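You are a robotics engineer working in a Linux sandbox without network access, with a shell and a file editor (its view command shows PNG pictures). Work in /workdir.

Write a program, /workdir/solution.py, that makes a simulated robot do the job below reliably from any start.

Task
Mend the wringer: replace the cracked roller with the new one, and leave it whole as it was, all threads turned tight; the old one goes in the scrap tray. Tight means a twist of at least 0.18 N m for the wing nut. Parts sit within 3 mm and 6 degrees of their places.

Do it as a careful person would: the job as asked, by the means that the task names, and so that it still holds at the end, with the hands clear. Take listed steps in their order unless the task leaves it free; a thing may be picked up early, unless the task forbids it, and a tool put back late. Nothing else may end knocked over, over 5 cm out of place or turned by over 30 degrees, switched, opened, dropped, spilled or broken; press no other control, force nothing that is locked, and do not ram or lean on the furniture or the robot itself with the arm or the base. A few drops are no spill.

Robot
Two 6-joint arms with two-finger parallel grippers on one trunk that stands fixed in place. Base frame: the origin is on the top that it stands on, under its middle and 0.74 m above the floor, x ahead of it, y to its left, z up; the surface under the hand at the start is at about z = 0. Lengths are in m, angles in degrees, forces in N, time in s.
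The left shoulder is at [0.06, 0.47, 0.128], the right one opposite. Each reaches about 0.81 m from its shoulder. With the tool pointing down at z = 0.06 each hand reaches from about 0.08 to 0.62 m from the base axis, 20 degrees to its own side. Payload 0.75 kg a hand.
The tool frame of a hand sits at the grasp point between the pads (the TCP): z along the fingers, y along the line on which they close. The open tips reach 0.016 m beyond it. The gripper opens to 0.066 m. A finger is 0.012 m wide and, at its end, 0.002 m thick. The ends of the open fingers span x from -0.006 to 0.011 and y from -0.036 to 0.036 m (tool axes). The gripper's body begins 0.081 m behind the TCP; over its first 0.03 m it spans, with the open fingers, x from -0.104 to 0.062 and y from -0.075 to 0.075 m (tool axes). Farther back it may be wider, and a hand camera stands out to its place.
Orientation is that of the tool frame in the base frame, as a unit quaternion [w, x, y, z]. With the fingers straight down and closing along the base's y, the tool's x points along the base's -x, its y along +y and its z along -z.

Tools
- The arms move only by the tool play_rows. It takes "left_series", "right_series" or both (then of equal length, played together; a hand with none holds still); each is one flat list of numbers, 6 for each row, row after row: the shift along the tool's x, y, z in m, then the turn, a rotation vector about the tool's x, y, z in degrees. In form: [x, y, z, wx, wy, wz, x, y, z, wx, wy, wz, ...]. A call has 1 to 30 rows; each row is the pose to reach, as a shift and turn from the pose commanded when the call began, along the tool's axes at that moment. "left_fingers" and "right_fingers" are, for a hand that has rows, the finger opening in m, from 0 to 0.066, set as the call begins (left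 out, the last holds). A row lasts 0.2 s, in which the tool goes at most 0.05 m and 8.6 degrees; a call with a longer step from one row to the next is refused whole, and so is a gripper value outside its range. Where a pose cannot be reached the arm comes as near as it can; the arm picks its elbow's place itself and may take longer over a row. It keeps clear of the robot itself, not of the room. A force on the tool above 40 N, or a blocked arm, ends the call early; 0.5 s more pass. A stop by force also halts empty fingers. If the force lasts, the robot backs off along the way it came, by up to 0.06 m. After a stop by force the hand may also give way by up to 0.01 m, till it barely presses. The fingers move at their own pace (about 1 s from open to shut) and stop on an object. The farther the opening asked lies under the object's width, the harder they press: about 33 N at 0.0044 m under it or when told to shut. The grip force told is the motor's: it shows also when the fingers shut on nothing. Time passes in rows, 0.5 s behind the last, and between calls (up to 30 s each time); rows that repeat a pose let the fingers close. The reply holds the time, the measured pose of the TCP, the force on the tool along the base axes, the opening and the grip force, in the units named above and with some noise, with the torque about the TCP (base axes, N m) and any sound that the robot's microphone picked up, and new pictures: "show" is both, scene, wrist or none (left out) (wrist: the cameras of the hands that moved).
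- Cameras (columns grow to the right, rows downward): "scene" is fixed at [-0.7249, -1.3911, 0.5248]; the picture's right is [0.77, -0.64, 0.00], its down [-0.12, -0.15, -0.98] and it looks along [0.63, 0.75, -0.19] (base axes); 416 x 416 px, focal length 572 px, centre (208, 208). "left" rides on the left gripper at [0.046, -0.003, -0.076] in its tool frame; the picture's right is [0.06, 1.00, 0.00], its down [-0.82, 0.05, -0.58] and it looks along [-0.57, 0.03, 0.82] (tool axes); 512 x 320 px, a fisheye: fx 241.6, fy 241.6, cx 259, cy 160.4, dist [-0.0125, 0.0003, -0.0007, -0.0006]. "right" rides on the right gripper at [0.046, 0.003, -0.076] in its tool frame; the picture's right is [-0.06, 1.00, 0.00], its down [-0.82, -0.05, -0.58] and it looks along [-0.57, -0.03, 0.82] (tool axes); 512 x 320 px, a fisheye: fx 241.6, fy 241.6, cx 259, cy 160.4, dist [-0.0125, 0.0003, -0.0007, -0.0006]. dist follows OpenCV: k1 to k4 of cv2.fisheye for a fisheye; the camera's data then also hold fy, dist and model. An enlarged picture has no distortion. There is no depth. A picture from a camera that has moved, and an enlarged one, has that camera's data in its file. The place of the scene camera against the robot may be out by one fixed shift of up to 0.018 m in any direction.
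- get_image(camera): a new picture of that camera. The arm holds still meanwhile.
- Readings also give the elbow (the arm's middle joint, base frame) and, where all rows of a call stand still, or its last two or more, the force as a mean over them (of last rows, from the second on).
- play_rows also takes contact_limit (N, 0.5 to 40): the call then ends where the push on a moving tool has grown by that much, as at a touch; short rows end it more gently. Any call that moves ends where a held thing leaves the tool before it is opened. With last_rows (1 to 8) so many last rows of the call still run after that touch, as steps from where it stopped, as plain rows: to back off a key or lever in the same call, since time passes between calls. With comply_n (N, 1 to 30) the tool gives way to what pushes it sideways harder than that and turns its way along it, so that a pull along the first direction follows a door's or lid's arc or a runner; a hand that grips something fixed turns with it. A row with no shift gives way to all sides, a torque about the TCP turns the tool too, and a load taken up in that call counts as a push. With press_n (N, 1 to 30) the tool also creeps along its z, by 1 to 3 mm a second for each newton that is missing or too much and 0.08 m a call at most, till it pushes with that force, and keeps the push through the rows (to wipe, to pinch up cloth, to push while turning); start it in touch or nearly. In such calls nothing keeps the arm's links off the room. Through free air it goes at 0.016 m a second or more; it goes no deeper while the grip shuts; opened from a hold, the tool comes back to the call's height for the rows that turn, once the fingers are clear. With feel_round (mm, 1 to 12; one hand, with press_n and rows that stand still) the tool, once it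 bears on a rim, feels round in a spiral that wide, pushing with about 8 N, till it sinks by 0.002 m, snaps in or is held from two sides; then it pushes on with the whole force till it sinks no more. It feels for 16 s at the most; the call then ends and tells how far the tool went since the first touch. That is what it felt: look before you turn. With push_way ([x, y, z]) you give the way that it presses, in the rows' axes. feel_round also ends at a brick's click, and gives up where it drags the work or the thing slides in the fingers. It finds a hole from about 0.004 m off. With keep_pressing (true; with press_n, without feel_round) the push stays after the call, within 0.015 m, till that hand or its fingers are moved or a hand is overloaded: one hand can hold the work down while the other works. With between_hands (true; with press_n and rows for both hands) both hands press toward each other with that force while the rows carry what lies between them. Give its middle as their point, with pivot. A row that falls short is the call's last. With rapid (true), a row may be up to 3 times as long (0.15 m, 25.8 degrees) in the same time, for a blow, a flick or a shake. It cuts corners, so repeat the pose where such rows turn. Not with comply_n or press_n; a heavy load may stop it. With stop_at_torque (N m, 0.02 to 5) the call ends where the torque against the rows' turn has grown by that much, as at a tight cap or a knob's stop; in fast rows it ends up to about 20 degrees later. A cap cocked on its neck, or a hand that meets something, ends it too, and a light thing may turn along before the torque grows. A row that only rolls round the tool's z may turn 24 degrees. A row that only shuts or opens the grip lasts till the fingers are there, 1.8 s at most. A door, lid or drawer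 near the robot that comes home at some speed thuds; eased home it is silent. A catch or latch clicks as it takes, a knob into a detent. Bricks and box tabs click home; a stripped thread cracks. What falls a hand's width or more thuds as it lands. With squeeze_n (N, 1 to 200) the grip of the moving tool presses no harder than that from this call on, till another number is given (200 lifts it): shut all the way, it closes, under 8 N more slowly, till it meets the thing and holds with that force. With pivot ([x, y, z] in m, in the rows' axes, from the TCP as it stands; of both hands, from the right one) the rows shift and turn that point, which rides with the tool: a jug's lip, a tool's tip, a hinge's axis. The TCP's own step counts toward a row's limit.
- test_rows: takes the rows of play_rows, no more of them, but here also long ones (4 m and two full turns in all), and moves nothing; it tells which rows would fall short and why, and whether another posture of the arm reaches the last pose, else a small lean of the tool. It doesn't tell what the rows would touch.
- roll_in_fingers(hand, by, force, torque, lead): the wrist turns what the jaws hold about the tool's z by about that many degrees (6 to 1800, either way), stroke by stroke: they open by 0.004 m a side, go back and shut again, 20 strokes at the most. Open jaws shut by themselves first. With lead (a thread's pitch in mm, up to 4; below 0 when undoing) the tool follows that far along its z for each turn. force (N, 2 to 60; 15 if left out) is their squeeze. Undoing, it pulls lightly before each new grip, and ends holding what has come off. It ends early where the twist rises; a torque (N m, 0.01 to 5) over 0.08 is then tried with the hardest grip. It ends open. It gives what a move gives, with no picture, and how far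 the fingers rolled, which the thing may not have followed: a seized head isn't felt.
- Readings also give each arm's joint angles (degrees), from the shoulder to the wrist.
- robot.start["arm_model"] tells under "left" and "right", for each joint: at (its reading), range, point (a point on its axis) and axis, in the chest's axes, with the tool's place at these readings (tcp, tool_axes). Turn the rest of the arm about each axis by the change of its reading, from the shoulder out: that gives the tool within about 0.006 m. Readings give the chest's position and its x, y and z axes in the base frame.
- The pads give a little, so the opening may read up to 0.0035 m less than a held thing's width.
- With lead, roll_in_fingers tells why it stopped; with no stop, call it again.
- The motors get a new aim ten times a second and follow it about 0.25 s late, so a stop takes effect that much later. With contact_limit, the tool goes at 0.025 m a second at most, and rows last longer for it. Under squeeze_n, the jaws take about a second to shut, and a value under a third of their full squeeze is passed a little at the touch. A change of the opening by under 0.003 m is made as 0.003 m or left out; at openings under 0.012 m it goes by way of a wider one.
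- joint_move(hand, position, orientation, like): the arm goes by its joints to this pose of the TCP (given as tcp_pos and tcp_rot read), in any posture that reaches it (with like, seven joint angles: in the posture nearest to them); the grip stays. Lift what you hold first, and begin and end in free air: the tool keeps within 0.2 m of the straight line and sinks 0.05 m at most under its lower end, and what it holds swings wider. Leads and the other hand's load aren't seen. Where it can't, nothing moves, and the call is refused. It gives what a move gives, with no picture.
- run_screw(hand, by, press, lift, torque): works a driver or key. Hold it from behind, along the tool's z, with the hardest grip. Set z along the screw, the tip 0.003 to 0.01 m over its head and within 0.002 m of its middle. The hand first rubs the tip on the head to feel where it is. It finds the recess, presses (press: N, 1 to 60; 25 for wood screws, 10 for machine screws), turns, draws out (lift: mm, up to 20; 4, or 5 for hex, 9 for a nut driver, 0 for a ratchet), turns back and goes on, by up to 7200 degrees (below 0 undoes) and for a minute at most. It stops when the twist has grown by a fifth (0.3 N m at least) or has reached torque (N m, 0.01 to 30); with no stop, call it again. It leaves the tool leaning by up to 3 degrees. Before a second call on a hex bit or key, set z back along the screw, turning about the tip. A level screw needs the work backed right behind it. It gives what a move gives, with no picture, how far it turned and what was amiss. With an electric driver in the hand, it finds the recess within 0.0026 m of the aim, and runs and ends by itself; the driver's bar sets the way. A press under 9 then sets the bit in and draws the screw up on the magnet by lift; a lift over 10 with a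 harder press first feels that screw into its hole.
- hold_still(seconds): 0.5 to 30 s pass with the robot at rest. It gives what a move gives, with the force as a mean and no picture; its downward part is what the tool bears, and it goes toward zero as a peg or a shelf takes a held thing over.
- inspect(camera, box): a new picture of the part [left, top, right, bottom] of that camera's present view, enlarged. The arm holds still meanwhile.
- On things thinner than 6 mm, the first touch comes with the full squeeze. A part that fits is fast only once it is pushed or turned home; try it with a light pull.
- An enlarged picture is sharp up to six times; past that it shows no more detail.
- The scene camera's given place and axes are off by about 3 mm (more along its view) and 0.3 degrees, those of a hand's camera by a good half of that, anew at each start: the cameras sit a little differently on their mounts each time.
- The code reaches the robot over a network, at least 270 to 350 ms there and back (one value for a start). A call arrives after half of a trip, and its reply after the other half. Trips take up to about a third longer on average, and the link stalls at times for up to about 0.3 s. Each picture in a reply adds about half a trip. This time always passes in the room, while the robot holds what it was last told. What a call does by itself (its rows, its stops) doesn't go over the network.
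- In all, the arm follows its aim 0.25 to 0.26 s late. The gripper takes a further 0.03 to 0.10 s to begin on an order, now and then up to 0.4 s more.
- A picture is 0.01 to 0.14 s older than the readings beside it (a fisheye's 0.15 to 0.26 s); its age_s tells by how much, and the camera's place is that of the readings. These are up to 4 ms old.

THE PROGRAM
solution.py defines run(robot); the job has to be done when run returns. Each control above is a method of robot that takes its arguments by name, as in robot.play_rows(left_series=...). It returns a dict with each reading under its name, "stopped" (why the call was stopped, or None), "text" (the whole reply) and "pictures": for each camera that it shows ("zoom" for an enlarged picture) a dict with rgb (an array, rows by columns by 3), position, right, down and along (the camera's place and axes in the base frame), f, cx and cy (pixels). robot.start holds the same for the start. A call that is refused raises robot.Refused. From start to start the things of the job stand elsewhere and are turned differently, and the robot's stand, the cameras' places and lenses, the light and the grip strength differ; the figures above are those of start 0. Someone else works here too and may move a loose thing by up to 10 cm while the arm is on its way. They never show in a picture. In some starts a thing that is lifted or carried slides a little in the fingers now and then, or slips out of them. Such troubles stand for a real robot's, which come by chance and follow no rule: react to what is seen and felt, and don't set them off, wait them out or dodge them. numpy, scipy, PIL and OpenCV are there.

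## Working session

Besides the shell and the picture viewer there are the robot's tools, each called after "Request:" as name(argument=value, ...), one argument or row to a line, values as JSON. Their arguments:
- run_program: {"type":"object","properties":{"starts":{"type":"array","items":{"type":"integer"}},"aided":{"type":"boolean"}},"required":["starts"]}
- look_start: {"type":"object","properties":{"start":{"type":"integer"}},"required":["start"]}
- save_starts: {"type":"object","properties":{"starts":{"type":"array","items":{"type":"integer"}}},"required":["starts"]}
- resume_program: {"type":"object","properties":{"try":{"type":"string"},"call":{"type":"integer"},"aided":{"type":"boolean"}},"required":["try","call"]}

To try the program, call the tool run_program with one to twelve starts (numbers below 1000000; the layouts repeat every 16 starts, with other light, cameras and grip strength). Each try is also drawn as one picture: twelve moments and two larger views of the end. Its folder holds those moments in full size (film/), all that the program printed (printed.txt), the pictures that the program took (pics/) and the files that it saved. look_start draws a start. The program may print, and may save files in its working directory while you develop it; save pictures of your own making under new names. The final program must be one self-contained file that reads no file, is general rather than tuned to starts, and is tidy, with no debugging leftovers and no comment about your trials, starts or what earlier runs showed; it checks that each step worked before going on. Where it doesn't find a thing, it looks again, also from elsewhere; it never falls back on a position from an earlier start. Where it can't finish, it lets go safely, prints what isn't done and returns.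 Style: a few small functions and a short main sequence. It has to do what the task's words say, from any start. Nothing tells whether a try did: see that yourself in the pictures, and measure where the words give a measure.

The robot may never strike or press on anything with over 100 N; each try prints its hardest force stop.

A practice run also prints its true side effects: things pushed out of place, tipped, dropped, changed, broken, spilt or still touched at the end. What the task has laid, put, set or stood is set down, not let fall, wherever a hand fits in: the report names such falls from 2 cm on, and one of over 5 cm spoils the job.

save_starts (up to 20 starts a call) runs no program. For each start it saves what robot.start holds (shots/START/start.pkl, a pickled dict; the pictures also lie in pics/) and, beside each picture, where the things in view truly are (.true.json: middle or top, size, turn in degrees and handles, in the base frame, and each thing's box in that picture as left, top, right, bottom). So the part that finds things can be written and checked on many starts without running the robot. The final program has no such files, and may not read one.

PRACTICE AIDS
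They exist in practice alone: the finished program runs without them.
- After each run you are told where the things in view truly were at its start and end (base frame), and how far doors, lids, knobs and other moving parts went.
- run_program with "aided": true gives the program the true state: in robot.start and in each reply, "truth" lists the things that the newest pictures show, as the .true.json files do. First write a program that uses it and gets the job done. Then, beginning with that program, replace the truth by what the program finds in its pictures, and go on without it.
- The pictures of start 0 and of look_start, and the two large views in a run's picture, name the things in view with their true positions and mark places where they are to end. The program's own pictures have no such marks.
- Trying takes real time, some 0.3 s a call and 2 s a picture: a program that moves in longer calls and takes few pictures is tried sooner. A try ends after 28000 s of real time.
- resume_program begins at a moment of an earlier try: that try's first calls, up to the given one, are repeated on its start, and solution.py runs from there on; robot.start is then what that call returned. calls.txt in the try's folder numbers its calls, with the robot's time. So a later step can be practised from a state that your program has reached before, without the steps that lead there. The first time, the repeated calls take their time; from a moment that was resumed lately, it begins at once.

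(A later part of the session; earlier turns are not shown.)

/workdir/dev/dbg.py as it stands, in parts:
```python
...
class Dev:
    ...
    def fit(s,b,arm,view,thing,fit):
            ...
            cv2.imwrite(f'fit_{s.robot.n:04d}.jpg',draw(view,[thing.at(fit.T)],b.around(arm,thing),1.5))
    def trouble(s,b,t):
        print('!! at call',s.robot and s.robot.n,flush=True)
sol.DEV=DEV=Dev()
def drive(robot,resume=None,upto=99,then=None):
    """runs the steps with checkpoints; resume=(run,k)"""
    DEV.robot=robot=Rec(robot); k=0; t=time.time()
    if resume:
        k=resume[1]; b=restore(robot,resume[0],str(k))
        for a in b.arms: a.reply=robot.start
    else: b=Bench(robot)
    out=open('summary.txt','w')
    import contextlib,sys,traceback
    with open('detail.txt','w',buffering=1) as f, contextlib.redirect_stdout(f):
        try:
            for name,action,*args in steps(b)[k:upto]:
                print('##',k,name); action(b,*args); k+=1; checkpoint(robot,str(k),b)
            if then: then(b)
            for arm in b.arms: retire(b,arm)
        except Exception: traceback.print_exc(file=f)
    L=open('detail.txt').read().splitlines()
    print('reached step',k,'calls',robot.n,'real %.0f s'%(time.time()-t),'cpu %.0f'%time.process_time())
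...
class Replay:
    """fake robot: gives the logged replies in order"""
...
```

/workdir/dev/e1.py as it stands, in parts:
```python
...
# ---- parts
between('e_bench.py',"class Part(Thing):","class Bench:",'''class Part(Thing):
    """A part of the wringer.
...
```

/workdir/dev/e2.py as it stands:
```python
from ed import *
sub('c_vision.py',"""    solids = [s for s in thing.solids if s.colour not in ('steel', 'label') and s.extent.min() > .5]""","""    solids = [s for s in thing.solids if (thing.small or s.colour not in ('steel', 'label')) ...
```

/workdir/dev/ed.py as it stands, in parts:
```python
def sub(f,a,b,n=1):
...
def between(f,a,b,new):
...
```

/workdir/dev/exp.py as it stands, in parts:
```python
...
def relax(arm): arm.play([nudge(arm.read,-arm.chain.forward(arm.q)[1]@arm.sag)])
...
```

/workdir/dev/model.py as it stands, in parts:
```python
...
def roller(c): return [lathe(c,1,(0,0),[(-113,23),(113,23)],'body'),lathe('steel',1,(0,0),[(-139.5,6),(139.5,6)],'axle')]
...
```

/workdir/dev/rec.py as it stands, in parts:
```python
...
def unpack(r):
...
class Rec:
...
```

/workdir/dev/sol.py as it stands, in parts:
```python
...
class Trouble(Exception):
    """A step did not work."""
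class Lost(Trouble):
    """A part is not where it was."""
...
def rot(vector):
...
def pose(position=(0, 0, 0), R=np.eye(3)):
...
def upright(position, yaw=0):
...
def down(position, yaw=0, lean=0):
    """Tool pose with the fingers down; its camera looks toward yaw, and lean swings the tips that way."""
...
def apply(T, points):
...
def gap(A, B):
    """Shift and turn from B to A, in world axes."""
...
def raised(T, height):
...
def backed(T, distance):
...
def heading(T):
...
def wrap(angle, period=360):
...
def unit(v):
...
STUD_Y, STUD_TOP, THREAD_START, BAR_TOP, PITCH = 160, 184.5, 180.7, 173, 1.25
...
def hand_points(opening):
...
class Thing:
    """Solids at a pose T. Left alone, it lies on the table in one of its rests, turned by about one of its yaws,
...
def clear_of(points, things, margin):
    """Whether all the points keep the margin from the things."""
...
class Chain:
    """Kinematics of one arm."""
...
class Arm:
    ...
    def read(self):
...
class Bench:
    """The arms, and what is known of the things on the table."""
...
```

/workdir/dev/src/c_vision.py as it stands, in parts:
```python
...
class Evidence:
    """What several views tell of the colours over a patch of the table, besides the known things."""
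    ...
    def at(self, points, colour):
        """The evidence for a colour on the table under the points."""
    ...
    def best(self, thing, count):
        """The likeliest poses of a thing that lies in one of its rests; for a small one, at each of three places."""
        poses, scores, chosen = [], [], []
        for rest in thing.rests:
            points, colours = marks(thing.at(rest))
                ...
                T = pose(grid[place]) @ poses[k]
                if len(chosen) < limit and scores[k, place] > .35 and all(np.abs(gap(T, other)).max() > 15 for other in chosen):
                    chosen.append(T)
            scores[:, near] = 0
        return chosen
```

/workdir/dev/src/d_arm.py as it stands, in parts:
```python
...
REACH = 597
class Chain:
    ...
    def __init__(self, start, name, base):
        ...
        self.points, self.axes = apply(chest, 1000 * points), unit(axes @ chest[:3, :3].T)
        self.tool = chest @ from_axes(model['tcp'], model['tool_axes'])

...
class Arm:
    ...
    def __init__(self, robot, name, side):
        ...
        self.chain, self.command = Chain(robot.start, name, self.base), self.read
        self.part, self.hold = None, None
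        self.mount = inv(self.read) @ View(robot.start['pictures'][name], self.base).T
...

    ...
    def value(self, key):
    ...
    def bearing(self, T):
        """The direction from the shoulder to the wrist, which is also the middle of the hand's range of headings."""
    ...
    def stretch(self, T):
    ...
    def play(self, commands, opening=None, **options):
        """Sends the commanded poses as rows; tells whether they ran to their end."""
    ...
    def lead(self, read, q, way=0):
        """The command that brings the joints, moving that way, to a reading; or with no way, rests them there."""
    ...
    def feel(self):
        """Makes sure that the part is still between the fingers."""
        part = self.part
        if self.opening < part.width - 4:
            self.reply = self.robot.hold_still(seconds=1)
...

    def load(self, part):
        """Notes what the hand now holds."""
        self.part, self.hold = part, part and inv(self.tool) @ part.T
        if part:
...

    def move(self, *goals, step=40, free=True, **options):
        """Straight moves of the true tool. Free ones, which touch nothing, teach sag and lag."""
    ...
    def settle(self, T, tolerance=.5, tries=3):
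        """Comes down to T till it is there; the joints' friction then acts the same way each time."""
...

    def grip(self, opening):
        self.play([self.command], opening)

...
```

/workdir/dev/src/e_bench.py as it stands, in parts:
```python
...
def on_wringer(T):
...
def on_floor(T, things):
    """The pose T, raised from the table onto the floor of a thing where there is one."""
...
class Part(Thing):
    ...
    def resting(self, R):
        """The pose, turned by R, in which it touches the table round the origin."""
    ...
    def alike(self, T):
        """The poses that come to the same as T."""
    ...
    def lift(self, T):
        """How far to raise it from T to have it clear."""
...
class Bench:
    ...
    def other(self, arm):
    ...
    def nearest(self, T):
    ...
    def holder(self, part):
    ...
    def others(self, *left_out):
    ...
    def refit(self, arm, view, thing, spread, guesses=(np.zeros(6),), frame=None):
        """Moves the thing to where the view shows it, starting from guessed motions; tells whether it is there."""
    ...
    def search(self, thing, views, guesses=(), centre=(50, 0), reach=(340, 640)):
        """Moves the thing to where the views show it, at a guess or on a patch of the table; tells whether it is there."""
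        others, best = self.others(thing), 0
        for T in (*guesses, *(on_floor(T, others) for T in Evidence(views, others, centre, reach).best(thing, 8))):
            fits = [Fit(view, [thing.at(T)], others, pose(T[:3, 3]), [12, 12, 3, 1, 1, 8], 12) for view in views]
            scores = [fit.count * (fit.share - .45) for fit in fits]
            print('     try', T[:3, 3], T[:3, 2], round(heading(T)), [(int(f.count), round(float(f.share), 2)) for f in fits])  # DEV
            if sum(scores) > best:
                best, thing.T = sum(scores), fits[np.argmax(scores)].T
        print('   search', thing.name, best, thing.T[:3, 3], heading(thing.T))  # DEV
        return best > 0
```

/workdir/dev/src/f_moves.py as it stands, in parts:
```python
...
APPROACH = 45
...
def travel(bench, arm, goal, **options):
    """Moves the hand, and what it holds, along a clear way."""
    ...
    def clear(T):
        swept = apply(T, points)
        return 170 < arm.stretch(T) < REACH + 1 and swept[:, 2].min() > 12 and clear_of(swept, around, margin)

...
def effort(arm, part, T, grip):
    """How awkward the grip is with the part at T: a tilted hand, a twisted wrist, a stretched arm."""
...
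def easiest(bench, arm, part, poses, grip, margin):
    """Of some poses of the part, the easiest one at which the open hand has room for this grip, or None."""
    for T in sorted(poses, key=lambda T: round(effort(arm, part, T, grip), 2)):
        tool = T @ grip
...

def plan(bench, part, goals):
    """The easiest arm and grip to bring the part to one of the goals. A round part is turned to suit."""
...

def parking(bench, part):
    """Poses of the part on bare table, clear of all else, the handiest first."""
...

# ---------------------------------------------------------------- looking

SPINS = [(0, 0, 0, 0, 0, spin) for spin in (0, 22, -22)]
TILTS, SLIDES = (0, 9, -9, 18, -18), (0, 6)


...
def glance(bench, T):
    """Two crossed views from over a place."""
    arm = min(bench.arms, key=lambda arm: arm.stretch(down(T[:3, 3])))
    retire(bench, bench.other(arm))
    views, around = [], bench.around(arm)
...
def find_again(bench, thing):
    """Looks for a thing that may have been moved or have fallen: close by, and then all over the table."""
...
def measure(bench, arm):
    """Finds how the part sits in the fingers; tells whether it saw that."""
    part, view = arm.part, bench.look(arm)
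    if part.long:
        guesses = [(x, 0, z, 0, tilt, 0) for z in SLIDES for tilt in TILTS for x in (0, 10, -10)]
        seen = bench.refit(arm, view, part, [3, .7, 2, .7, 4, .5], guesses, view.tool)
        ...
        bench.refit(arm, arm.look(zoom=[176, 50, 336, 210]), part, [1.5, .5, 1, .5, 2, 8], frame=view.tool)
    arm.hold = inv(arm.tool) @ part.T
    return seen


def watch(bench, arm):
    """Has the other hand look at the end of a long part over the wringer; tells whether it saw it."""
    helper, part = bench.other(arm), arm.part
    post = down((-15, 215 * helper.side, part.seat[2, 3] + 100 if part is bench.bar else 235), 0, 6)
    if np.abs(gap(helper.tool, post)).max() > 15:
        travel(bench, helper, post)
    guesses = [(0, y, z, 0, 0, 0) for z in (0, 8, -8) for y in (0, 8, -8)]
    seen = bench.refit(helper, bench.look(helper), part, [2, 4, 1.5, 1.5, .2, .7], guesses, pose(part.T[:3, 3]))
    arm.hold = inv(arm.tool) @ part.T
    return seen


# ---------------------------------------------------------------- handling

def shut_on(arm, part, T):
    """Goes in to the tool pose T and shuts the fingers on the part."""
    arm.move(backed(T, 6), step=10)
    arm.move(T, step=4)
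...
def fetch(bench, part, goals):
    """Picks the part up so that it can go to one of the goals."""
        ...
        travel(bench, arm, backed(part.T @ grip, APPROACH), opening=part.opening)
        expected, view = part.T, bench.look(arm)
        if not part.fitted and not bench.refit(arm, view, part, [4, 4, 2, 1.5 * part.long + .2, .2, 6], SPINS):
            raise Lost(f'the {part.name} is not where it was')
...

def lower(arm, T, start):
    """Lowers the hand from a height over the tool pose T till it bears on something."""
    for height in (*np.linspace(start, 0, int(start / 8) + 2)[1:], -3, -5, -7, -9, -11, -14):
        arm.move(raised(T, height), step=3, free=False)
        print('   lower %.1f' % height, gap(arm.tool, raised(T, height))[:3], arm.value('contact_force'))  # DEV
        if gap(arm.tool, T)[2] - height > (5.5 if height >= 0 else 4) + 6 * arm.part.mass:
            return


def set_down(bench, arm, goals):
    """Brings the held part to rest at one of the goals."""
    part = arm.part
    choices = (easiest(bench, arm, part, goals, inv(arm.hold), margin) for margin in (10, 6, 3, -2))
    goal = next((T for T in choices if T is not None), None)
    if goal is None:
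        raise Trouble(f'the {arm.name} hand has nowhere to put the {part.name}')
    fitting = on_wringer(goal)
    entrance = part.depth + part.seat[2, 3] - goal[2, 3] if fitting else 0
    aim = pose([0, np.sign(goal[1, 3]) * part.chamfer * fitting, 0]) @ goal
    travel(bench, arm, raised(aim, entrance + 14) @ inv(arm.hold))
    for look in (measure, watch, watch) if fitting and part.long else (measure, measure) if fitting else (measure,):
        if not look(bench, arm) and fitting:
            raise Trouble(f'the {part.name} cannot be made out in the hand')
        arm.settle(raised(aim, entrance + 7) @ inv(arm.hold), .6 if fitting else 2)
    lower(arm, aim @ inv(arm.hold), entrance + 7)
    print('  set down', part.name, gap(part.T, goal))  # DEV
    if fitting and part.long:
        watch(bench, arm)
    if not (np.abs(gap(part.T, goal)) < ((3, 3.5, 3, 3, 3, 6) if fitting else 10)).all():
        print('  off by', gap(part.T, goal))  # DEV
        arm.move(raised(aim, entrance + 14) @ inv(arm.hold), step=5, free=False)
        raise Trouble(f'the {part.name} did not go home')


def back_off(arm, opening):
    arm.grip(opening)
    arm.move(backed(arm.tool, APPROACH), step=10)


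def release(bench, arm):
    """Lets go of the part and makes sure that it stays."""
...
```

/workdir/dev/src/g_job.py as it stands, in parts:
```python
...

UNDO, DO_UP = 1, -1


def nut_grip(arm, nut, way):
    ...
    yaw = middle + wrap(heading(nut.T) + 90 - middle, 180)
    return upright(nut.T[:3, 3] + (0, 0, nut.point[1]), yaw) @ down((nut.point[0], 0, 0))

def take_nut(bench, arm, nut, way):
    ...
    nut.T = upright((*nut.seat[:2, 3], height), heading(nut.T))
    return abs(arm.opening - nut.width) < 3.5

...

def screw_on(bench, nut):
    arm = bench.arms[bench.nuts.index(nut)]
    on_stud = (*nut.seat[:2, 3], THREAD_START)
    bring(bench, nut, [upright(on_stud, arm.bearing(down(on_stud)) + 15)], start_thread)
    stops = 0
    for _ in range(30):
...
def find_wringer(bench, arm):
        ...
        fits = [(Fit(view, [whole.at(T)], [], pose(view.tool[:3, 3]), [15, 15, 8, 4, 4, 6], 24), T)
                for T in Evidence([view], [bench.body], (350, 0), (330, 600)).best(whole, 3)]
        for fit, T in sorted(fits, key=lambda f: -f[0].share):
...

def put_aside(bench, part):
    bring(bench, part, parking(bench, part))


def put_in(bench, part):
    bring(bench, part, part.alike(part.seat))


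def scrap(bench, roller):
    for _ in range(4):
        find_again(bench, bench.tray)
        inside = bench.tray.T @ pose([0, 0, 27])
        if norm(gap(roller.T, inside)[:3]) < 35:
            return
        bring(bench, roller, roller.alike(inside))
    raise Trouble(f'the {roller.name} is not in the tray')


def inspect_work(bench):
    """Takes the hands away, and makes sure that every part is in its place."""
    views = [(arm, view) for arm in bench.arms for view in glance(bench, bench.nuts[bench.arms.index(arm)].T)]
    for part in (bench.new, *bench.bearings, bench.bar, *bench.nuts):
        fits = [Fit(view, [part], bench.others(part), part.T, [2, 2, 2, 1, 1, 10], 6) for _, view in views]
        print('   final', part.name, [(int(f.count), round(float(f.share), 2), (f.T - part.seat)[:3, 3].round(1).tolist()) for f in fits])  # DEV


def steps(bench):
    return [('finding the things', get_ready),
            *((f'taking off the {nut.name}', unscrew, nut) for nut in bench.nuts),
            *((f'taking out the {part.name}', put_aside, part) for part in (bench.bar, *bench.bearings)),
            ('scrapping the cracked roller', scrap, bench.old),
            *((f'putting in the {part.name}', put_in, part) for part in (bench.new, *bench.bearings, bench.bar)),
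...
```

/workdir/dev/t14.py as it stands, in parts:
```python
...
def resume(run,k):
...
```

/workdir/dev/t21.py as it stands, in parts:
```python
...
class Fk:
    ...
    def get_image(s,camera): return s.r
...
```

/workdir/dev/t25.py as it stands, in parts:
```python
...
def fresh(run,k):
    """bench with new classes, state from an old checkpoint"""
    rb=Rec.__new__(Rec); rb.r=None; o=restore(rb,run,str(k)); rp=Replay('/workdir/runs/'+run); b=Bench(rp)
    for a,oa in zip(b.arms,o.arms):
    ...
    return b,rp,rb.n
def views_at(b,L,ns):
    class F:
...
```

View /workdir/dev/m.png

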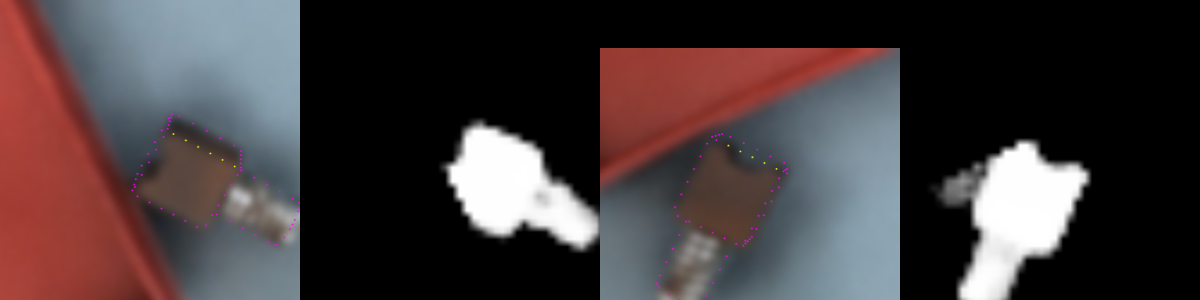

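```bash
cd /workdir/dev; cat > e3.py <<'E'
from ed import *
sub('c_vision.py','''"""The likeliest poses of a thing that lies in one of its rests; for a small one, at each of three places."""''','''"""The likeliest poses of a thing in one of its rests, with their scores; for a small one, at three places."""''')
sub('c_vision.py',"all(np.abs(gap(T, other)).max() > 15 for other in chosen):\n                    chosen.append(T)","all(np.abs(gap(T, c[0])).max() > 15 for c in chosen):\n                    chosen.append((T, scores[k, place]))")
sub('e_bench.py',"""        for T in (*guesses, *(on_floor(T, others) for T in Evidence(views, others, centre, reach).best(thing, 8))):
""","""        likely = [(on_floor(T, others), score) for T, score in Evidence(views, others, centre, reach).best(thing, 8)]
        for T, weight in [(T, .9) for T in guesses] + likely:
""")
sub('e_bench.py',"scores = [fit.count * (fit.share - .45) for fit in fits]","scores = [weight ** 3 * fit.count * (fit.share - .45) for fit in fits]")
sub('e_bench.py',"print('     try', T[:3, 3], T[:3, 2], round(heading(T)),","sum(scores) > 0 and print('     try', T[:3, 3], T[:3, 2], round(heading(T)), '%.2f %.1f' % (weight, sum(scores)),")
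sub('e_bench.py',"thing.T[:3, 3], heading(thing.T))  # DEV","thing.T[:3, 3], thing.T[:3, 2], heading(thing.T))  # DEV")
sub('g_job.py',"for T in Evidence([view]","for T, _ in Evidence([view]")
# ---- arm
sub('d_arm.py',"""        self.tool = chest @""","""        self.range[4, 0] = 12  # a straight wrist would have to spin to follow the tool
        self.tool = chest @""")
sub('d_arm.py',"self.part, self.hold = None, None","self.part, self.hold, self.width = None, None, 0")
between('d_arm.py',"        part = self.part\n        if self.opening < part.width - 4:","    def load(","""        if self.opening < self.width - 4:
            self.reply = self.robot.hold_still(seconds=1)
            part, self.width = self.part, self.opening
            if self.opening < 2:
                self.load(None)
                raise Lost(f'the {part.name} has slipped out of the fingers')

""")
sub('d_arm.py',"self.part, self.hold = part, part and inv(self.tool) @ part.T","self.part, self.hold, self.width = part, part and inv(self.tool) @ part.T, self.opening")
sub('d_arm.py',"""    def grip(self, opening):""","""    def relax(self):
        \"\"\"Takes the push off whatever the hand bears on.\"\"\"
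        self.play([self.lead(self.read, self.q)])

    def grip(self, opening):""")
# ---- moves
sub('f_moves.py',"return 170 < arm.stretch(T) < REACH + 1 and","return 170 < arm.stretch(T) < REACH + 8 - margin / 2 and")
between('f_moves.py',"    for T in sorted(poses, key=lambda T: round(effort","def plan(",'''    hand = np.vstack([hand_points(part.opening), hand_points(part.width)])
    for T in sorted(poses, key=lambda T: round(effort(arm, part, T, grip), 2)):
        tool = T @ grip
        if all(arm.stretch(P) < REACH for P in (raised(tool, part.lift(T)), backed(tool, APPROACH))):
            heights = apply(tool, hand)[:, 2] - min(0, apply(T, part.points)[:, 2].min())
            if ((heights > np.where(hand[:, 2] < -40, margin + 5, -1)).all() and clear_of(apply(tool, hand), bench.others(part), margin)
                    and all(map(arm.reaches, (tool, raised(tool, part.lift(T)), backed(tool, APPROACH))))):
                return T


''')
between('f_moves.py',"def parking(","# ---------------------------------------------------------------- looking",'''def parking(bench, part, R=np.eye(3)):
    """Poses of the part, turned by R, on bare table and clear of all else; the handiest first."""
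    def free(T):
        points = apply(T, part.points)
        return (all(200 + margin < arm.stretch(down(T[:3, 3])) < REACH - 20 for arm in arms)
                and norm(gap(T, bench.body.T)[:2]) > 175 and bench.bare.at(points, 'table').min() > .35
                and clear_of(points, bench.others(part), margin) and clear_of(points, reserved, margin + 12))

    carrier, rest = bench.holder(part) or bench.nearest(part.T), part.resting(R)
    reserved = [thing for owner, thing in bench.reserved.items() if owner is not part]
    yaws = range(0, 360, 45) if part.toppled else (0, 90, 180, 270) if part.small else (0, 30, -30, 90, -90)
    spots = [upright((x, y, 0), yaw) @ rest for x in range(-220, 200, 20) for y in range(-500, 500, 20) for yaw in yaws]
    spots.sort(key=lambda T: norm([T[0, 3] + 110, T[1, 3] - 1.7 * part.seat[1, 3], wrap(heading(T), 180) * (not part.toppled)]))
    for arms, margin in product(({carrier, bench.nearest(part.seat)}, {carrier}), (38, 28, 18)):
        found = list(islice(filter(free, spots), 20 * len(yaws)))
        if len(found) > len(yaws):
            return found
    raise Trouble(f'there is no room for the {part.name}')


''')
sub('f_moves.py',"""SPINS = [(0, 0, 0, 0, 0, spin) for spin in (0, 22, -22)]
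TILTS, SLIDES = (0, 9, -9, 18, -18), (0, 6)
""","""SPINS = [(0, 0, 0, 0, 0, spin) for spin in (0, 22, -22, 90)]
SLIPS = [(0, 0, z, 0, tilt, 0) for z in (0, 6, 12) for tilt in (0, 8, -8, 16, -16)]
""")
sub('f_moves.py',"    arm = min(bench.arms, key=lambda arm: arm.stretch(down(T[:3, 3])))\n","    arm = bench.nearest(T)\n")
between('f_moves.py',"    if part.long:\n        guesses","    arm.hold = inv(arm.tool) @ part.T\n    return seen\n\n\ndef watch","""    seen = bench.refit(arm, view, part, [3, .7, 2, .7, 4, 6 if part.small else .5], SLIPS, view.tool)
    if part.small:
        bench.refit(arm, arm.look(zoom=[176, 50, 336, 210]), part, [1.5, .5, 1, .5, 2, 8], frame=view.tool)
""")
between('f_moves.py',"def watch(","# ---------------------------------------------------------------- handling",'''def watch(bench, arm):
    """Has the other hand look at the end of a long part over the wringer; tells whether it saw it.

    What is amiss along the part is put down to the grip, and the rest to the arm.
    """
    helper, part = bench.other(arm), arm.part
    post = down((-15, 215 * helper.side, part.seat[2, 3] + 100 if part is bench.bar else 235), 0, 6)
    if np.abs(gap(helper.tool, post)).max() > 15:
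        travel(bench, helper, post)
    guesses = [(0, y, 0, 0, 0, 0) for y in (0, 7, -7, 14, -14)]
    seen = bench.refit(helper, bench.look(helper), part, [2, 4, 1, 1, .2, .7], guesses, pose(part.T[:3, 3]))
    arm.errors[18:] += gap(part.T @ inv(arm.hold), arm.tool) * (1, 0, 1, 1, 1, 1)
    arm.hold = inv(arm.tool) @ part.T
    return seen


''')
sub('f_moves.py',"[4, 4, 2, 1.5 * part.long + .2, .2, 6], SPINS)","[5, 5, 3, tilt, tilt, 6], SPINS)")
sub('f_moves.py',"        expected, view = part.T, bench.look(arm)\n","        expected, view, tilt = part.T, bench.look(arm), 3 if part.toppled else .2 if part.small else 1.7\n")
between('f_moves.py',"def lower(",None,'''def lower(arm, T, start):
    """Lowers the hand from a height over the tool pose T till it bears on something."""
    for height in (*np.linspace(start, 0, int(start / 8) + 2)[1:], -3, -5, -7, -9, -11, -14):
        arm.move(raised(T, height), step=3, free=False)
        print('   lower %.1f' % height, gap(arm.tool, raised(T, height))[:3], arm.value('contact_force'))  # DEV
        if gap(arm.tool, T)[2] - height > (5.5 if height >= 0 else 4) + 6 * arm.part.mass:
            return


def set_down(bench, arm, goals):
    """Brings the held part to rest at one of the goals."""
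    part = arm.part
    choices = (easiest(bench, arm, part, goals, inv(arm.hold), margin) for margin in (10, 6, 3, -2))
    goal = next((T for T in choices if T is not None), None)
    if goal is None:
        raise Trouble(f'the {arm.name} hand has nowhere to put the {part.name}')
    fitting = on_wringer(goal)
    entrance = part.depth + part.seat[2, 3] - goal[2, 3] if fitting else 26 * (part is bench.old)
    aim = pose([0, np.sign(goal[1, 3]) * part.chamfer * fitting, 0]) @ goal
    travel(bench, arm, raised(aim, entrance + 14) @ inv(arm.hold))
    for look in (measure,) if not fitting else (measure, measure) if part.small else (measure, watch, watch):
        if not look(bench, arm) and fitting:
            raise Trouble(f'the {part.name} cannot be made out in the hand')
        arm.settle(raised(aim, entrance + 7) @ inv(arm.hold), .6 if fitting else 2)
    lower(arm, aim @ inv(arm.hold), entrance + 7)
    DEV.lowered(bench, arm, goal)  # DEV
    if fitting and not part.small:
        measure(bench, arm)
    print('  set down', part.name, gap(part.T, goal))  # DEV
    if not (np.abs(gap(part.T, goal)) < ((6, 6, max(3, entrance / 3), 3.5, 3.5, 6) if fitting else 12)).all():
        print('  off by', gap(part.T, goal))  # DEV
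        arm.move(raised(aim, entrance + 14) @ inv(arm.hold), step=5, free=False)
        raise Trouble(f'the {part.name} did not go home')


def back_off(arm, opening):
    arm.grip(opening)
    arm.move(backed(arm.tool, APPROACH), step=10)


def release(bench, arm):
    """Lets go of the part and makes sure that it stays."""
    part = arm.part
    arm.load(None)
    arm.relax()
    back_off(arm, part.opening)
    if part.small and not part.toppled and not part.fitted:
        part.T = upright((*part.T[:2, 3], 0), heading(part.T))
    view = bench.look(arm)
    if not bench.refit(arm, view, part, [1, 2, 1, .3, .3, 2] if part.fitted else [4, 4, 2, .3, .3, 8]) and not part.fitted:
        raise Lost(f'the {part.name} did not stay where it was put')


def detour(bench, part, failures):
    """Where the part has to go first, if anywhere.

    One that has toppled is tipped back onto its foot, or else moved as it lies to where the hand has room for that.
    After three failures, a part is put down to be taken anew.
    """
    if part.toppled:
        tip = rot(unit(np.cross(part.T[:3, 2], (0, 0, 1))) * (0 if failures % 2 else 90))
        return parking(bench, part, tip @ part.T[:3, :3])
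    return parking(bench, part) if failures % 4 == 3 else None


def bring(bench, part, goals, finish=release):
    """Takes the part to one of the poses that the function `goals` gives."""
    failures = 0
    for _ in range(24):
        try:
            stops = detour(bench, part, failures)
            places = stops or goals(bench, part)
            if not (stops or part.fitted or bench.holder(part)) and any(norm(gap(part.T, T)[:3]) < 30 for T in places):
                return
            arm = bench.holder(part) or fetch(bench, part, places)
            set_down(bench, arm, places)
            if not stops:
                return finish(bench, arm)
            release(bench, arm)
            failures = 0
        except Lost as trouble:
            print(trouble)
            DEV.trouble(bench, trouble)  # DEV
            find_again(bench, part)
            failures = 0
        except Trouble as trouble:
            print(trouble)
            DEV.trouble(bench, trouble)  # DEV
            failures += 1
    raise Trouble(f'the {part.name} could not be moved')
''')
# ---- job
sub('g_job.py',"UNDO, DO_UP = 1, -1\n","UNDO, DO_UP, HUB = 1, -1, 16.5\n")
sub('g_job.py',"    return upright(nut.T[:3, 3] + (0, 0, nut.point[1]), yaw) @ down((nut.point[0], 0, 0))","    return upright((*nut.T[:2, 3], max(BAR_TOP + 19.3, nut.T[2, 3] + 16.5)), yaw) @ down((1, 0, 0))")
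sub('g_job.py',"abs(arm.opening - nut.width) < 3.5","abs(arm.opening - HUB) < 3.5")
sub('g_job.py',"""def screw_on(bench, nut):
    arm = bench.arms[bench.nuts.index(nut)]
    on_stud = (*nut.seat[:2, 3], THREAD_START)
    bring(bench, nut, [upright(on_stud, arm.bearing(down(on_stud)) + 15)], start_thread)
""","""def on_stud(bench, nut):
    place = (*nut.seat[:2, 3], THREAD_START)
    return [upright(place, bench.arms[bench.nuts.index(nut)].bearing(down(place)) + 105)]


def screw_on(bench, nut):
    arm = bench.arms[bench.nuts.index(nut)]
    bring(bench, nut, on_stud, start_thread)
""")
between('g_job.py',"def put_aside(","def inspect_work(",'''def put_aside(bench, part):
    bring(bench, part, parking)


def in_seat(bench, part):
    return part.alike(part.seat)


def put_in(bench, part):
    bring(bench, part, in_seat)


def in_tray(bench, roller):
    """Looks where the tray now is, and gives the roller's poses in it."""
    arm, tray = bench.holder(roller), bench.tray
    if arm:
        bench.search(tray, [bench.look(arm)], [tray.T], tray.T[:2, 3], (300, 300))
    else:
        find_again(bench, tray)
    return roller.alike(tray.T @ pose([0, 0, 27]))


def scrap(bench, roller):
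    for _ in range(4):
        bring(bench, roller, in_tray)
        if norm(gap(roller.T, in_tray(bench, roller)[0])[:3]) < 30:
            return
    raise Trouble(f'the {roller.name} is not in the tray')


''')
E
python3 e3.py; python3 build.py; grep -n '\.long' src/*; cat mock.py
```

```text
from dbg import *
import pickle,sys,io,contextlib,traceback
from truth import truth
class Fake:
    class Refused(Exception): pass
    def __init__(s,st): s.start=st; s.r=dict(st); s.rows=0; s.r['stopped']=None
    def play_rows(s,**kw):
        r=dict(s.r); r['stopped']=None
        for a in s.b.arms:
            if a.name+'_series' in kw:
                q=np.array(r[a.name+'_joint angles'])[Chain.JOINTS]; s.rows+=len(kw[a.name+'_series'])//6+2.5
                for row in np.reshape(kw[a.name+'_series'],(-1,6)):
                    T=a.command@twist(row*[1e3,1e3,1e3,1,1,1]); q=a.chain.inverse(T,q)
                    if (np.abs(q-a.chain.range.mean(1))>np.ptp(a.chain.range,axis=1)/2).any(): print('RANGE',a.name,q)
                B=inv(a.base)@T; r[a.name+'_tcp_pos']=B[:3,3]/1000; r[a.name+'_tcp_rot']=np.roll(Rotation.from_matrix(B[:3,:3]).as_quat(),1); r[a.name+'_joint angles']=np.insert(q,2,0)
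                if a.name+'_fingers' in kw:
                    w=kw[a.name+'_fingers']
                    if w==0: w=min((t for t in s.b.things if isinstance(t,Part)),key=lambda t:norm(apply(t.T,(0,0,t.point[1]))-T[:3,3])).width/1000
                    r[a.name+'_grip_width']=w
        s.r=r; return r
class Bare:
    def __init__(s,base): s.B=inv(base)
    def at(s,P,c): P=apply(s.B,P); return 1.*((abs(P[:,1])<570)&(P[:,0]>60)&(P[:,0]<700))
def make(s):
    st=pickle.load(open(f'/workdir/shots/{s}/start.pkl','rb')); f=Fake(st); f.b=b=Bench(f); T={t['name']:t for t in truth(s)}
    c=np.array(T['pressure bar']['centre'])*1000; base=pose([-c[0],-c[1],0]); b.body.T=base; b.bare=Bare(base)
    for a in b.arms: a.rebase(base); a.give*=0
    def P(n,z=0,d=90): t=T[n]; return upright(apply(base,np.array(t['centre'])*1000)-(0,0,z),wrap(t['yaw']+d,180))
    b.new.T=P('new roller'); b.tray.T=P('scrap tray',15,0)
    b.things+=[b.new,b.tray,Thing(cradle_shape(),P('roller cradle',21)),Thing(leaflet_shape(),P('wringer leaflet',133))]
    class V: tool=np.eye(4)
    b.look=lambda arm:V; b.refit=lambda *a,**k:True
    for a in b.arms: a.look=lambda **k:V; a.move(overview(a,2))
    b.reserved.update({b.bar:b.bar.at(T) for T in parking(b,b.bar)[:1]}); return b
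def low(arm,T,*a): arm.move(T); return 0
sol.lower=low
sol.find_again=lambda b,t: glance(b,t.T) if len(glance(b,t.T))==2 else print('FEW GLANCES')
real=sol.stroke
def stroke(arm,nut,way):
    for a in [arm]: a.nut=nut
    if way<0 and nut.T[2,3]<173.1: return False
    real(arm,nut,way); return True
sol.stroke=stroke; sol.comes_off=lambda arm: arm.part is None and arm.nut.T[2,3]>180.5
def dry(b,verbose=False):
    out=[]; f=io.StringIO()
    with contextlib.redirect_stdout(f):
        try:
            for name,action,*args in steps(b)[1:-1]:
                t=time.time(); print('##',name); action(b,*args); print('## at',args[0].T[:3,3].round(),round(heading(args[0].T)),'%.1fs'%(time.time()-t))
            for n in b.nuts: sol.find_again(b,n)
        except Exception: traceback.print_exc(file=f)
    return f.getvalue().splitlines()
if __name__=='__main__':
    for s in map(int,sys.argv[2:]):
        t=time.time(); b=make(s); L=dry(b); print('=====',s,'%.0fs'%(time.time()-t),'robot %.0f s'%(b.arms[0].robot.rows*.2))
        for l in L:
            if sys.argv[1]=='v' and (l[0]!=' ' or 'plan' in l or 'Error' in l or 'File' in l) or l[0] not in ' #' or 'File' in l: print(l[:150])
```

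```bash
cd /workdir/dev; python3 - <<'E'
s=open('dbg.py').read()
s=s.replace("""    def trouble(s,b,t):""","""    def lowered(s,b,arm,goal): pass
    def trouble(s,b,t):""")
s=s.replace("""        k=resume[1]; b=restore(robot,resume[0],str(k))
        for a in b.arms: a.reply=robot.start
""","""        k=resume[1]; b=convert(restore(robot,resume[0],str(k)),robot); k=resume[2] if len(resume)>2 else k
        for a in b.arms: a.reply=robot.start
""")
s=s.replace("def drive(",'''def convert(o,robot):
    """a bench of the present classes with the state of a pickled one"""
    class R: start=o.arms[0].robot_start
    b=Bench(R)
    new={t.name:t for t in [*b.nuts,*b.bearings,b.bar,b.old,b.new,b.tray]}
    for a,oa in zip(b.arms,o.arms):
        for key,v in vars(oa).items():
            if key not in('part','robot','chain'): setattr(a,key,v)
        a.chain=Chain(R.start,a.name,a.base); a.part=oa.part and new[oa.part.name]; a.robot=robot
    shapes={2:leaflet_shape,3:cradle_shape}
    b.things=[b.body,b.frame]; b.body.T=o.body.T
    for t in o.things[2:]:
        n=new.get(t.name) or Thing(shapes[len(t.solids)]()); n.T=t.T; b.things.append(n)
    b.bare=o.bare; b.reserved={b.new:b.new,b.bar:b.bar.at(o.reserved[o.bar].T)}
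    return b
def restore(robot,run,name,old=restore):
    import pickle,rec
    o=old(robot,run,name); d=sorted(glob.glob(f'/workdir/runs/{run}*'))[0]
    if not hasattr(o.arms[0],'robot_start'): o.arms[0].robot_start=rec.unpack(pickle.load(open(d+'/log.pkl','rb'))['r'])
    return o
def drive(''')
open('dbg.py','w').write(s)
s=open('t25.py').read()
i=s.index("    rb=Rec.__new__"); j=s.index("def views_at")
s=s[:i]+"    rb=Rec.__new__(Rec); rb.r=None; o=restore(rb,run,str(k)); rp=Replay('/workdir/runs/'+run); return convert(o,rp),rp,rb.n\n"+s[j:]
open('t25.py','w').write(s)
s=open('mock.py').read()
s=s.replace("""w=min((t for t in s.b.things if isinstance(t,Part)),key=lambda t:norm(apply(t.T,(0,0,t.point[1]))-T[:3,3])).width/1000""","""
                        t=min((t for t in s.b.things if isinstance(t,Part)),key=lambda t:norm(apply(t.T,(0,0,t.point[1]))-T[:3,3])); w=(HUB if isinstance(t,Nut) and t.fitted else t.width)/1000""").replace("if w==0: \n","if w==0:\n")
s=s.replace("b.refit=lambda *a,**k:True","b.refit=b.search=lambda *a,**k:True")
open('mock.py','w').write(s)
E
(python3 mock.py q 0 1 2 3 4 5 6 7 > /tmp/a.txt &  python3 mock.py q 8 9 10 11 12 13 14 15 > /tmp/b.txt; wait); cat /tmp/a.txt /tmp/b.txt | cut -c1-140 | uniq -c | head -60; grep checkpoint ../runs/021_start22/detail.txt | tail -3; cat ../solution.py
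```

```text
      1 ===== 0 26s robot 792 s
      1 ===== 1 20s robot 797 s
      1 ===== 2 22s robot 794 s
      1 ===== 3 25s robot 791 s
      1 ===== 4 19s robot 793 s
      1 ===== 5 22s robot 790 s
      1 ===== 6 22s robot 789 s
      1 ===== 7 23s robot 792 s
      1 ===== 8 21s robot 787 s
      1 ===== 9 24s robot 794 s
      1 ===== 10 20s robot 799 s
      1 RANGE left [  58.42  -12.05  112.37  -21.02   70.42 -175.89]
      1 RANGE left [  58.42  -12.58  109.28  -20.61   73.81 -177.24]
      1 RANGE left [  58.42  -12.88  105.99  -20.28   77.17 -178.54]
      1 RANGE left [  58.42  -12.96  102.5   -20.04   80.52 -179.79]
      3 RANGE left [  58.42  -12.83   98.8   -19.87   83.87 -181.02]
      1 ===== 11 26s robot 788 s
      1 ===== 12 21s robot 797 s
      1 ===== 13 20s robot 788 s
      1 ===== 14 20s robot 786 s
      1 ===== 15 29s robot 803 s
== checkpoint 12 at call 668
== checkpoint 13 at call 893
== checkpoint 14 at call 903
import sys; sys.path.insert(0,'/workdir/dev')
from dbg import *
def run(robot):
    drive(robot)
```

```bash
cd /workdir; cat > solution.py <<'E'
import sys; sys.path.insert(0,'/workdir/dev')
from dbg import *
def tail(r): return ' / '.join(l for l in r['text'].splitlines() if not l.startswith(('clock','left','right','chest')))
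def exp(b):
    nut=b.nuts[1]; arm=b.arms[1]; goal=on_stud(b,nut)[0]; robot=arm.robot
    def say(tag): print('X',tag,robot.n,'t%.1f'%arm.reply['clock'],gap(nut.T,goal),arm.value('contact_force'),arm.opening,tail(arm.reply))
    def tru(): print('X truth',[(t['centre'],t['yaw'],t['tilt']) for t in robot.get_image(camera='right')['truth'] if t['name']=='wing nut' and t['centre'][1]<0])
    fetch(b,nut,[goal]); travel(b,arm,raised(goal,18)@inv(arm.hold))
    for off in ((0,0),(1.5,0),(0,2.5),(-2,-2),(0,0)):
        aim=pose((*off,0))@goal
        for _ in range(2):
            measure(b,arm); arm.settle(raised(aim,11)@inv(arm.hold),.6)
        for h in (5,0,-3):
            arm.move(raised(aim,h)@inv(arm.hold),step=3,free=False); say(f'{off} lower {h}')
        tru()
        arm.play([arm.command]*2,press_n=5,feel_round=4); say('feel'); tru()
        arm.play([arm.command]*2); say('zero')
        arm.play([raised(arm.command,8)]*2); say('up8')
        arm.play([raised(arm.command,8)]*2); say('up16')
        print('X cmd-lead',gap(arm.command,arm.lead(arm.read,arm.q)))
        arm.move(raised(goal,18)@inv(arm.hold),step=5)
def run(robot):
    drive(robot,('021_start22',12),0,exp)
E
```

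```text
(no output)
```

Request:
resume_program(
  try="021_start22",
  call=668,
  aided=true,
)

```text
start 22: the program ran to its end; ended at 1687 s after 111 calls; force stops 0; side effects: wr nut1 is still touched; picture: runs/022_start22/film.png
truly, at the start (base frame, m): new roller middle [0.228, 0.06, 0.023], turned 83.0 degrees; pressure bar middle [0.31, -0.06, 0.165], turned -90.0 degrees; sprung bearing middle [0.31, 0.071, 0.13], turned -90.0 degrees; sprung bearing middle [0.31, -0.192, 0.13], turned -90.0 degrees; wing nut middle [0.31, 0.1, 0.184], turned -90.0 degrees; wing nut middle [0.31, -0.22, 0.184], turned -90.0 degrees; cracked roller middle [0.31, -0.06, 0.102], turned -90.0 degrees; scrap top [0.36, -0.39, 0.004], turned -90.0 degrees; wringer handwheel middle [0.31, -0.09, 0.057], turned to 0.0 degrees (shut 0.0, open 360.0); roller cradle middle [0.35, 0.24, 0.021], turned 0.0 degrees; wringer leaflet middle [0.586, -0.103, 0.133], turned -95.0 degrees; scrap tray middle [0.36, -0.39, 0.015], turned -90.0 degrees
truly, at the end (base frame, m): new roller middle [0.31, -0.059, 0.102], turned 90.0 degrees; pressure bar middle [0.311, -0.06, 0.165], turned -90.0 degrees; sprung bearing middle [0.31, 0.071, 0.13], turned -90.0 degrees; sprung bearing middle [0.31, -0.191, 0.13], turned -89.0 degrees; wing nut middle [0.31, 0.1, 0.184], turned 33.0 degrees; wing nut middle [0.246, -0.38, 0.303], turned 92.0 degrees; cracked roller middle [0.364, -0.389, 0.027], turned -180.0 degrees; scrap top [0.362, -0.389, 0.004], turned -90.0 degrees; scrap tray middle [0.362, -0.389, 0.015], turned -90.0 degrees; roller cradle middle [0.35, 0.24, 0.021], turned 0.0 degrees; wringer handwheel middle [0.31, -0.09, 0.057], turned to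 0.0 degrees (shut 0.0, open 360.0)
truly, parts that move: wringer handwheel turns from 0 (shut) to 360 (open) degrees: 0 at the start, 0 to 0 on the way, 0 at the end
reached step 12 calls 779 real 359 s cpu 12
X zero 756 t1630.1 [ 3.36 -0.55 -5.39  1.38 -2.05 -0.33] [ 0.2  1.  -0.2] 38.9  | X up8 757 t1631.4 [ 2.84 -2.4  -1.79  0.56 -1.74 -0.21] [-1.1 -0.5 -2.9] 38.9  | X up16 758 t1632.7 [ 2.86 -1.36  3.82  0.57 -1.65 -0.25] [-1.3 -0.4 -3.3] 38.9  | X cmd-lead [ 0.91  0.96  6.92  0.76 -0.49 -0.09] | X (0, 0) lower 5 769 t1653.2 [ 0.73  0.28  6.7   0.07 -0.01 -0.13] [-0.4 -3.4 -1. ] 38.9  | X (0, 0) lower 0 770 t1655.4 [ 1.47  1.78  1.37  0.22 -0.03 -0.18] [ 0.5  1.  -0.7] 38.9  | X (0, 0) lower -3 771 t1657.3 [ 1.14  1.47 -0.74  0.17 -0.01  0.04] [ 1.2  1.1 -0.1] 38.9  | X truth [([0.312, -0.219, 0.201], -120.0, 18)] | X feel 773 t1672.9 [ 12.75  -2.35 -10.88   0.75  -0.64  -0.41] [-0.3 -1.2  0.2] 38.9 the right tool went since the first touch: [0 | X truth [([0.323, -0.223, 0.191], -120.0, 17)] | X zero 775 t1674.9 [ 12.76  -2.38 -10.78   0.62  -0.72  -0.44] [ 0.1 -0.3 -0.2] 38.9  | X up8 776 t1676.2 [12.25 -4.15 -8.58  0.02 -0.49 -0.75] [-0.7 -1.7 -3.5] 38.9  | X up16 777 t1677.5 [12.26 -3.96 -1.85 -0.16 -0.35 -0.49] [ 0.7  0.1 -3.8] 38.9  | X cmd-lead [ 0.95  1.78  7.05  0.87 -0.37  0.07]
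```

```bash
cd /workdir; grep -v '^   cal' runs/022_start22/detail.txt | cut -c1-330 | head -70
```

```text
  plan right wing nut right shift 0 lean 0 [ -0.  -1. 180.]
   travel left 14 [[1.0, 161.0, 236.0], [-51.0, 437.0, 300.0]]
   travel right 14 [[-51.0, -327.0, 302.0], [-122.0, -199.0, 62.0]]
   fit right wing nut [ 0.32  0.08  0.53 -0.    0.01  0.32] 0.88 67
   shut right wing nut [-0.11 -0.61  0.33  0.01 -0.08  0.04] 42.9 [-2.2 -2.5  0.2]
   fit right wing nut [-1.04 -0.32  0.05 -0.06  2.19 -0.86] 0.91 93
   fit right wing nut [-0.15 -0.18  0.22 -0.09  0.24  0.07] 0.74 259
   travel right 14 [[-120.0, -197.0, 225.0], [-1.0, -159.0, 218.0]]
   fit right wing nut [ 0.27 -0.31 -0.08  0.03  0.09 -0.14] 0.86 91
   fit right wing nut [-0.11 -0.    0.15 -0.18 -0.23  0.15] 0.65 258
   fit right wing nut [ 0.43  0.58  0.04  0.33  0.38 -0.1 ] 0.86 93
   fit right wing nut [-0.11 -0.01  0.01 -0.23 -0.36  0.21] 0.66 258
X (0, 0) lower 5 690 t1463.3 [-0.76 -1.03  3.49 -0.19  0.2   0.11] [-1.2  0.3 -2.4] 42.9 
X (0, 0) lower 0 691 t1465.3 [-0.34  0.38  2.47  0.12 -0.    0.23] [-0.3  0.5  0.8] 42.9 
X (0, 0) lower -3 692 t1467.2 [-0.7   0.5  -1.04  0.15  0.11  0.23] [-0.8 -0.2  1.6] 42.9 
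X truth [([0.31, -0.22, 0.192], -121.0, 0)]
   STOP stopped in row 2 (right hand): it sank and bears again, or is held from two sides; the commanded pose is now the measured one
X feel 694 t1485.4 [-0.05  1.01 -4.15  1.13 -1.65  0.89] [ 0.2  0.9 -0.6] 42.2 the right tool went since the first touch: [0.0, -0.0001, -0.003] / stopped in row 2 (right hand): it sank and bears again, or is held from two sides; the commanded pose is now the measured one
X truth [([0.31, -0.22, 0.192], -120.0, 0)]
X zero 696 t1487.4 [-0.05  1.01 -4.15  1.13 -1.65  0.89] [ 0.4  0.2 -1.3] 42.2 
X up8 697 t1488.8 [-0.81 -0.14 -0.72  0.43 -1.13  0.85] [-0.5 -1.  -2.8] 42.2 
X up16 698 t1490.2 [-0.97 -0.42  5.97  0.27 -0.86  0.81] [-1.6 -1.6 -2.6] 42.2 
X cmd-lead [ 0.74  1.14  5.85  0.86 -0.81  0.04]
   fit right wing nut [-1.04  0.46  2.29  1.41  2.47 -0.69] 0.80 96
   fit right wing nut [ 0.41 -0.19  0.94 -0.31 -0.1   0.35] 0.67 265
   fit right wing nut [-0.03 -0.36 -0.09  0.09  0.25 -0.09] 0.82 98
   fit right wing nut [-0.06 -0.25  0.27 -0.28 -0.03  0.12] 0.61 269
X (1.5, 0) lower 5 710 t1511.4 [ 2.06  0.86  5.01  0.07 -0.03  0.09] [ 0.7  0.4 -1. ] 42.2 
X (1.5, 0) lower 0 711 t1513.3 [ 2.71  1.26  3.03  0.36 -0.34  0.12] [-0.7 -1.8 -0.2] 42.2 
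X (1.5, 0) lower -3 712 t1515.5 [ 3.91  1.64  0.75  0.6  -0.86  0.04] [0.5 0.1 2.1] 41.4 
X truth [([0.314, -0.219, 0.195], -120.0, 5)]
X feel 714 t1533.8 [ 4.94 -0.02 -4.53  0.94 -0.47 -0.28] [-1.7 -3.5  4.8] 40.300000000000004 the right tool went since the first touch: [0.0014, -0.0017, -0.005]
X truth [([0.314, -0.22, 0.193], -119.0, 20)]
X zero 716 t1535.7 [ 4.94  0.04 -4.64  0.82 -0.45 -0.17] [-1.  -4.2  5.7] 40.300000000000004 
X up8 717 t1537.0 [ 4.36 -0.01 -3.27  0.32 -0.09 -0.32] [-0.8 -3.1 -4.5] 40.300000000000004 
X up16 718 t1538.3 [ 1.95  0.43  2.49  0.09  0.43 -0.15] [-2.1 -2.8 -2.4] 40.300000000000004 
X cmd-lead [-0.55 -0.38 10.45 -0.09 -0.43  0.12]
   fit right wing nut [-4.77  2.81  1.36  7.86 11.7  -4.75] 0.56 105 0.18 0.13 0.52 0.13 0.56 0.15 0.08 0.29 0.13
   fit right wing nut [-0.28  0.57  0.27  0.81  1.14 -0.59] 0.38 279
   fit right wing nut [-0.09  0.23  0.85  0.49  0.57 -0.66] 0.55 104 0.55 0.52 0.59 0.32 0.59 0.36 0.41 0.55 0.15
   fit right wing nut [-0.12  0.39  0.31  0.57  0.81 -0.5 ] 0.37 286
X (0, 2.5) lower 5 730 t1561.6 [-1.14  1.73  4.05 -0.17  0.2   0.07] [-0.7 -1.2 -1.5] 40.300000000000004 
X (0, 2.5) lower 0 731 t1563.5 [-0.52  2.42  1.53  0.1  -0.09  0.23] [0.9 0.2 0.1] 40.300000000000004 
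X (0, 2.5) lower -3 732 t1565.4 [-0.45  2.5  -1.19  0.36 -0.14  0.06] [-1.7 -0.7 -1.4] 40.300000000000004 
X truth [([0.31, -0.218, 0.195], -117.0, 13)]
X feel 734 t1584.0 [ 5.76  7.87 -3.81  0.4  -1.   -0.36] [-3.6 -7.3  8. ] 40.0 the right tool went since the first touch: [0.0038, 0.0031, -0.002]
X truth [([0.316, -0.213, 0.195], -117.0, 13)]
X zero 736 t1586.0 [ 5.87  8.07 -3.81  0.4  -1.   -0.36] [-3.2 -6.7  8. ] 40.0 
X up8 737 t1587.3 [ 3.09  9.43 -3.08 -0.04 -0.2  -0.38] [-1.7 -4.  -1.7] 40.0 
X up16 738 t1588.6 [ 2.25 10.48  4.03 -0.11  0.06 -0.3 ] [-1.8 -5.1 -2.6] 40.0 
X cmd-lead [-2.2  -7.77  8.71  0.11 -0.08  0.29]
   fit right wing nut [-3.43  1.05  0.08  3.53  9.63  1.32] 0.67 111 0.43 0.31 0.67 0.14 0.60 0.45 0.20 0.58 0.13
   fit right wing nut [-0.6  -0.12 -0.2  -0.08  0.33  0.53] 0.40 311
   fit right wing nut [-0.14 -0.03  0.39  0.14  0.49  0.11] 0.64 111 0.64 0.47 0.56 0.23 0.34 0.48 0.38 0.49 0.34
   fit right wing nut [-0.35  0.12 -0.29 -0.09  0.37  0.38] 0.45 310
X (-2, -2) lower 5 750 t1611.8 [-1.76 -1.7   6.83  0.13  0.   -0.14] [ 0.2  0.  -0.7] 40.0 
X (-2, -2) lower 0 751 t1614.0 [-2.03 -1.79  1.59 -0.07  0.06 -0.18] [-0.4 -2.  -1.9] 40.0 
X (-2, -2) lower -3 752 t1615.9 [-1.58 -0.95 -0.75  0.05  0.04 -0.15] [ 0.2 -0.3 -1.4] 40.0 
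X truth [([0.309, -0.221, 0.198], -120.0, 13)]
   STOP stopped in row 2 (right hand): it sank and bears again, or is held from two sides; the commanded pose is now the measured one
X feel 754 t1628.1 [ 3.38 -0.56 -5.3   1.38 -2.05 -0.33] [0.2 0.8 0. ] 38.9 the right tool went since the first touch: [0.0009, -0.0028, -0.0018] / stopped in row 2 (right hand): it sank and bears again, or is held from two sides; the commanded pose is now the measured one
X truth [([0.313, -0.222, 0.197], -121.0, 16)]
X zero 756 t1630.1 [ 3.36 -0.55 -5.39  1.38 -2.05 -0.33] [ 0.2  1.  -0.2] 38.9 
X up8 757 t1631.4 [ 2.84 -2.4  -1.79  0.56 -1.74 -0.21] [-1.1 -0.5 -2.9] 38.9 
X up16 758 t1632.7 [ 2.86 -1.36  3.82  0.57 -1.65 -0.25] [-1.3 -0.4 -3.3] 38.9 
X cmd-lead [ 0.91  0.96  6.92  0.76 -0.49 -0.09]
   fit right wing nut [-0.1   0.08  0.25  0.29  0.13 -0.37] 0.60 107 0.60 0.38 0.61 0.42 0.39 0.51 0.35 0.43 0.33
   fit right wing nut [ 0.01  0.02  0.13 -0.33 -0.14  0.41] 0.33 308
   fit right wing nut [-0.13 -0.03  0.32 -0.17 -0.05  0.23] 0.62 106 0.62 0.39 0.60 0.42 0.37 0.49 0.40 0.49 0.35
   fit right wing nut [-0.18 -0.03 -0.07 -0.18 -0.02  0.26] 0.37 301
```

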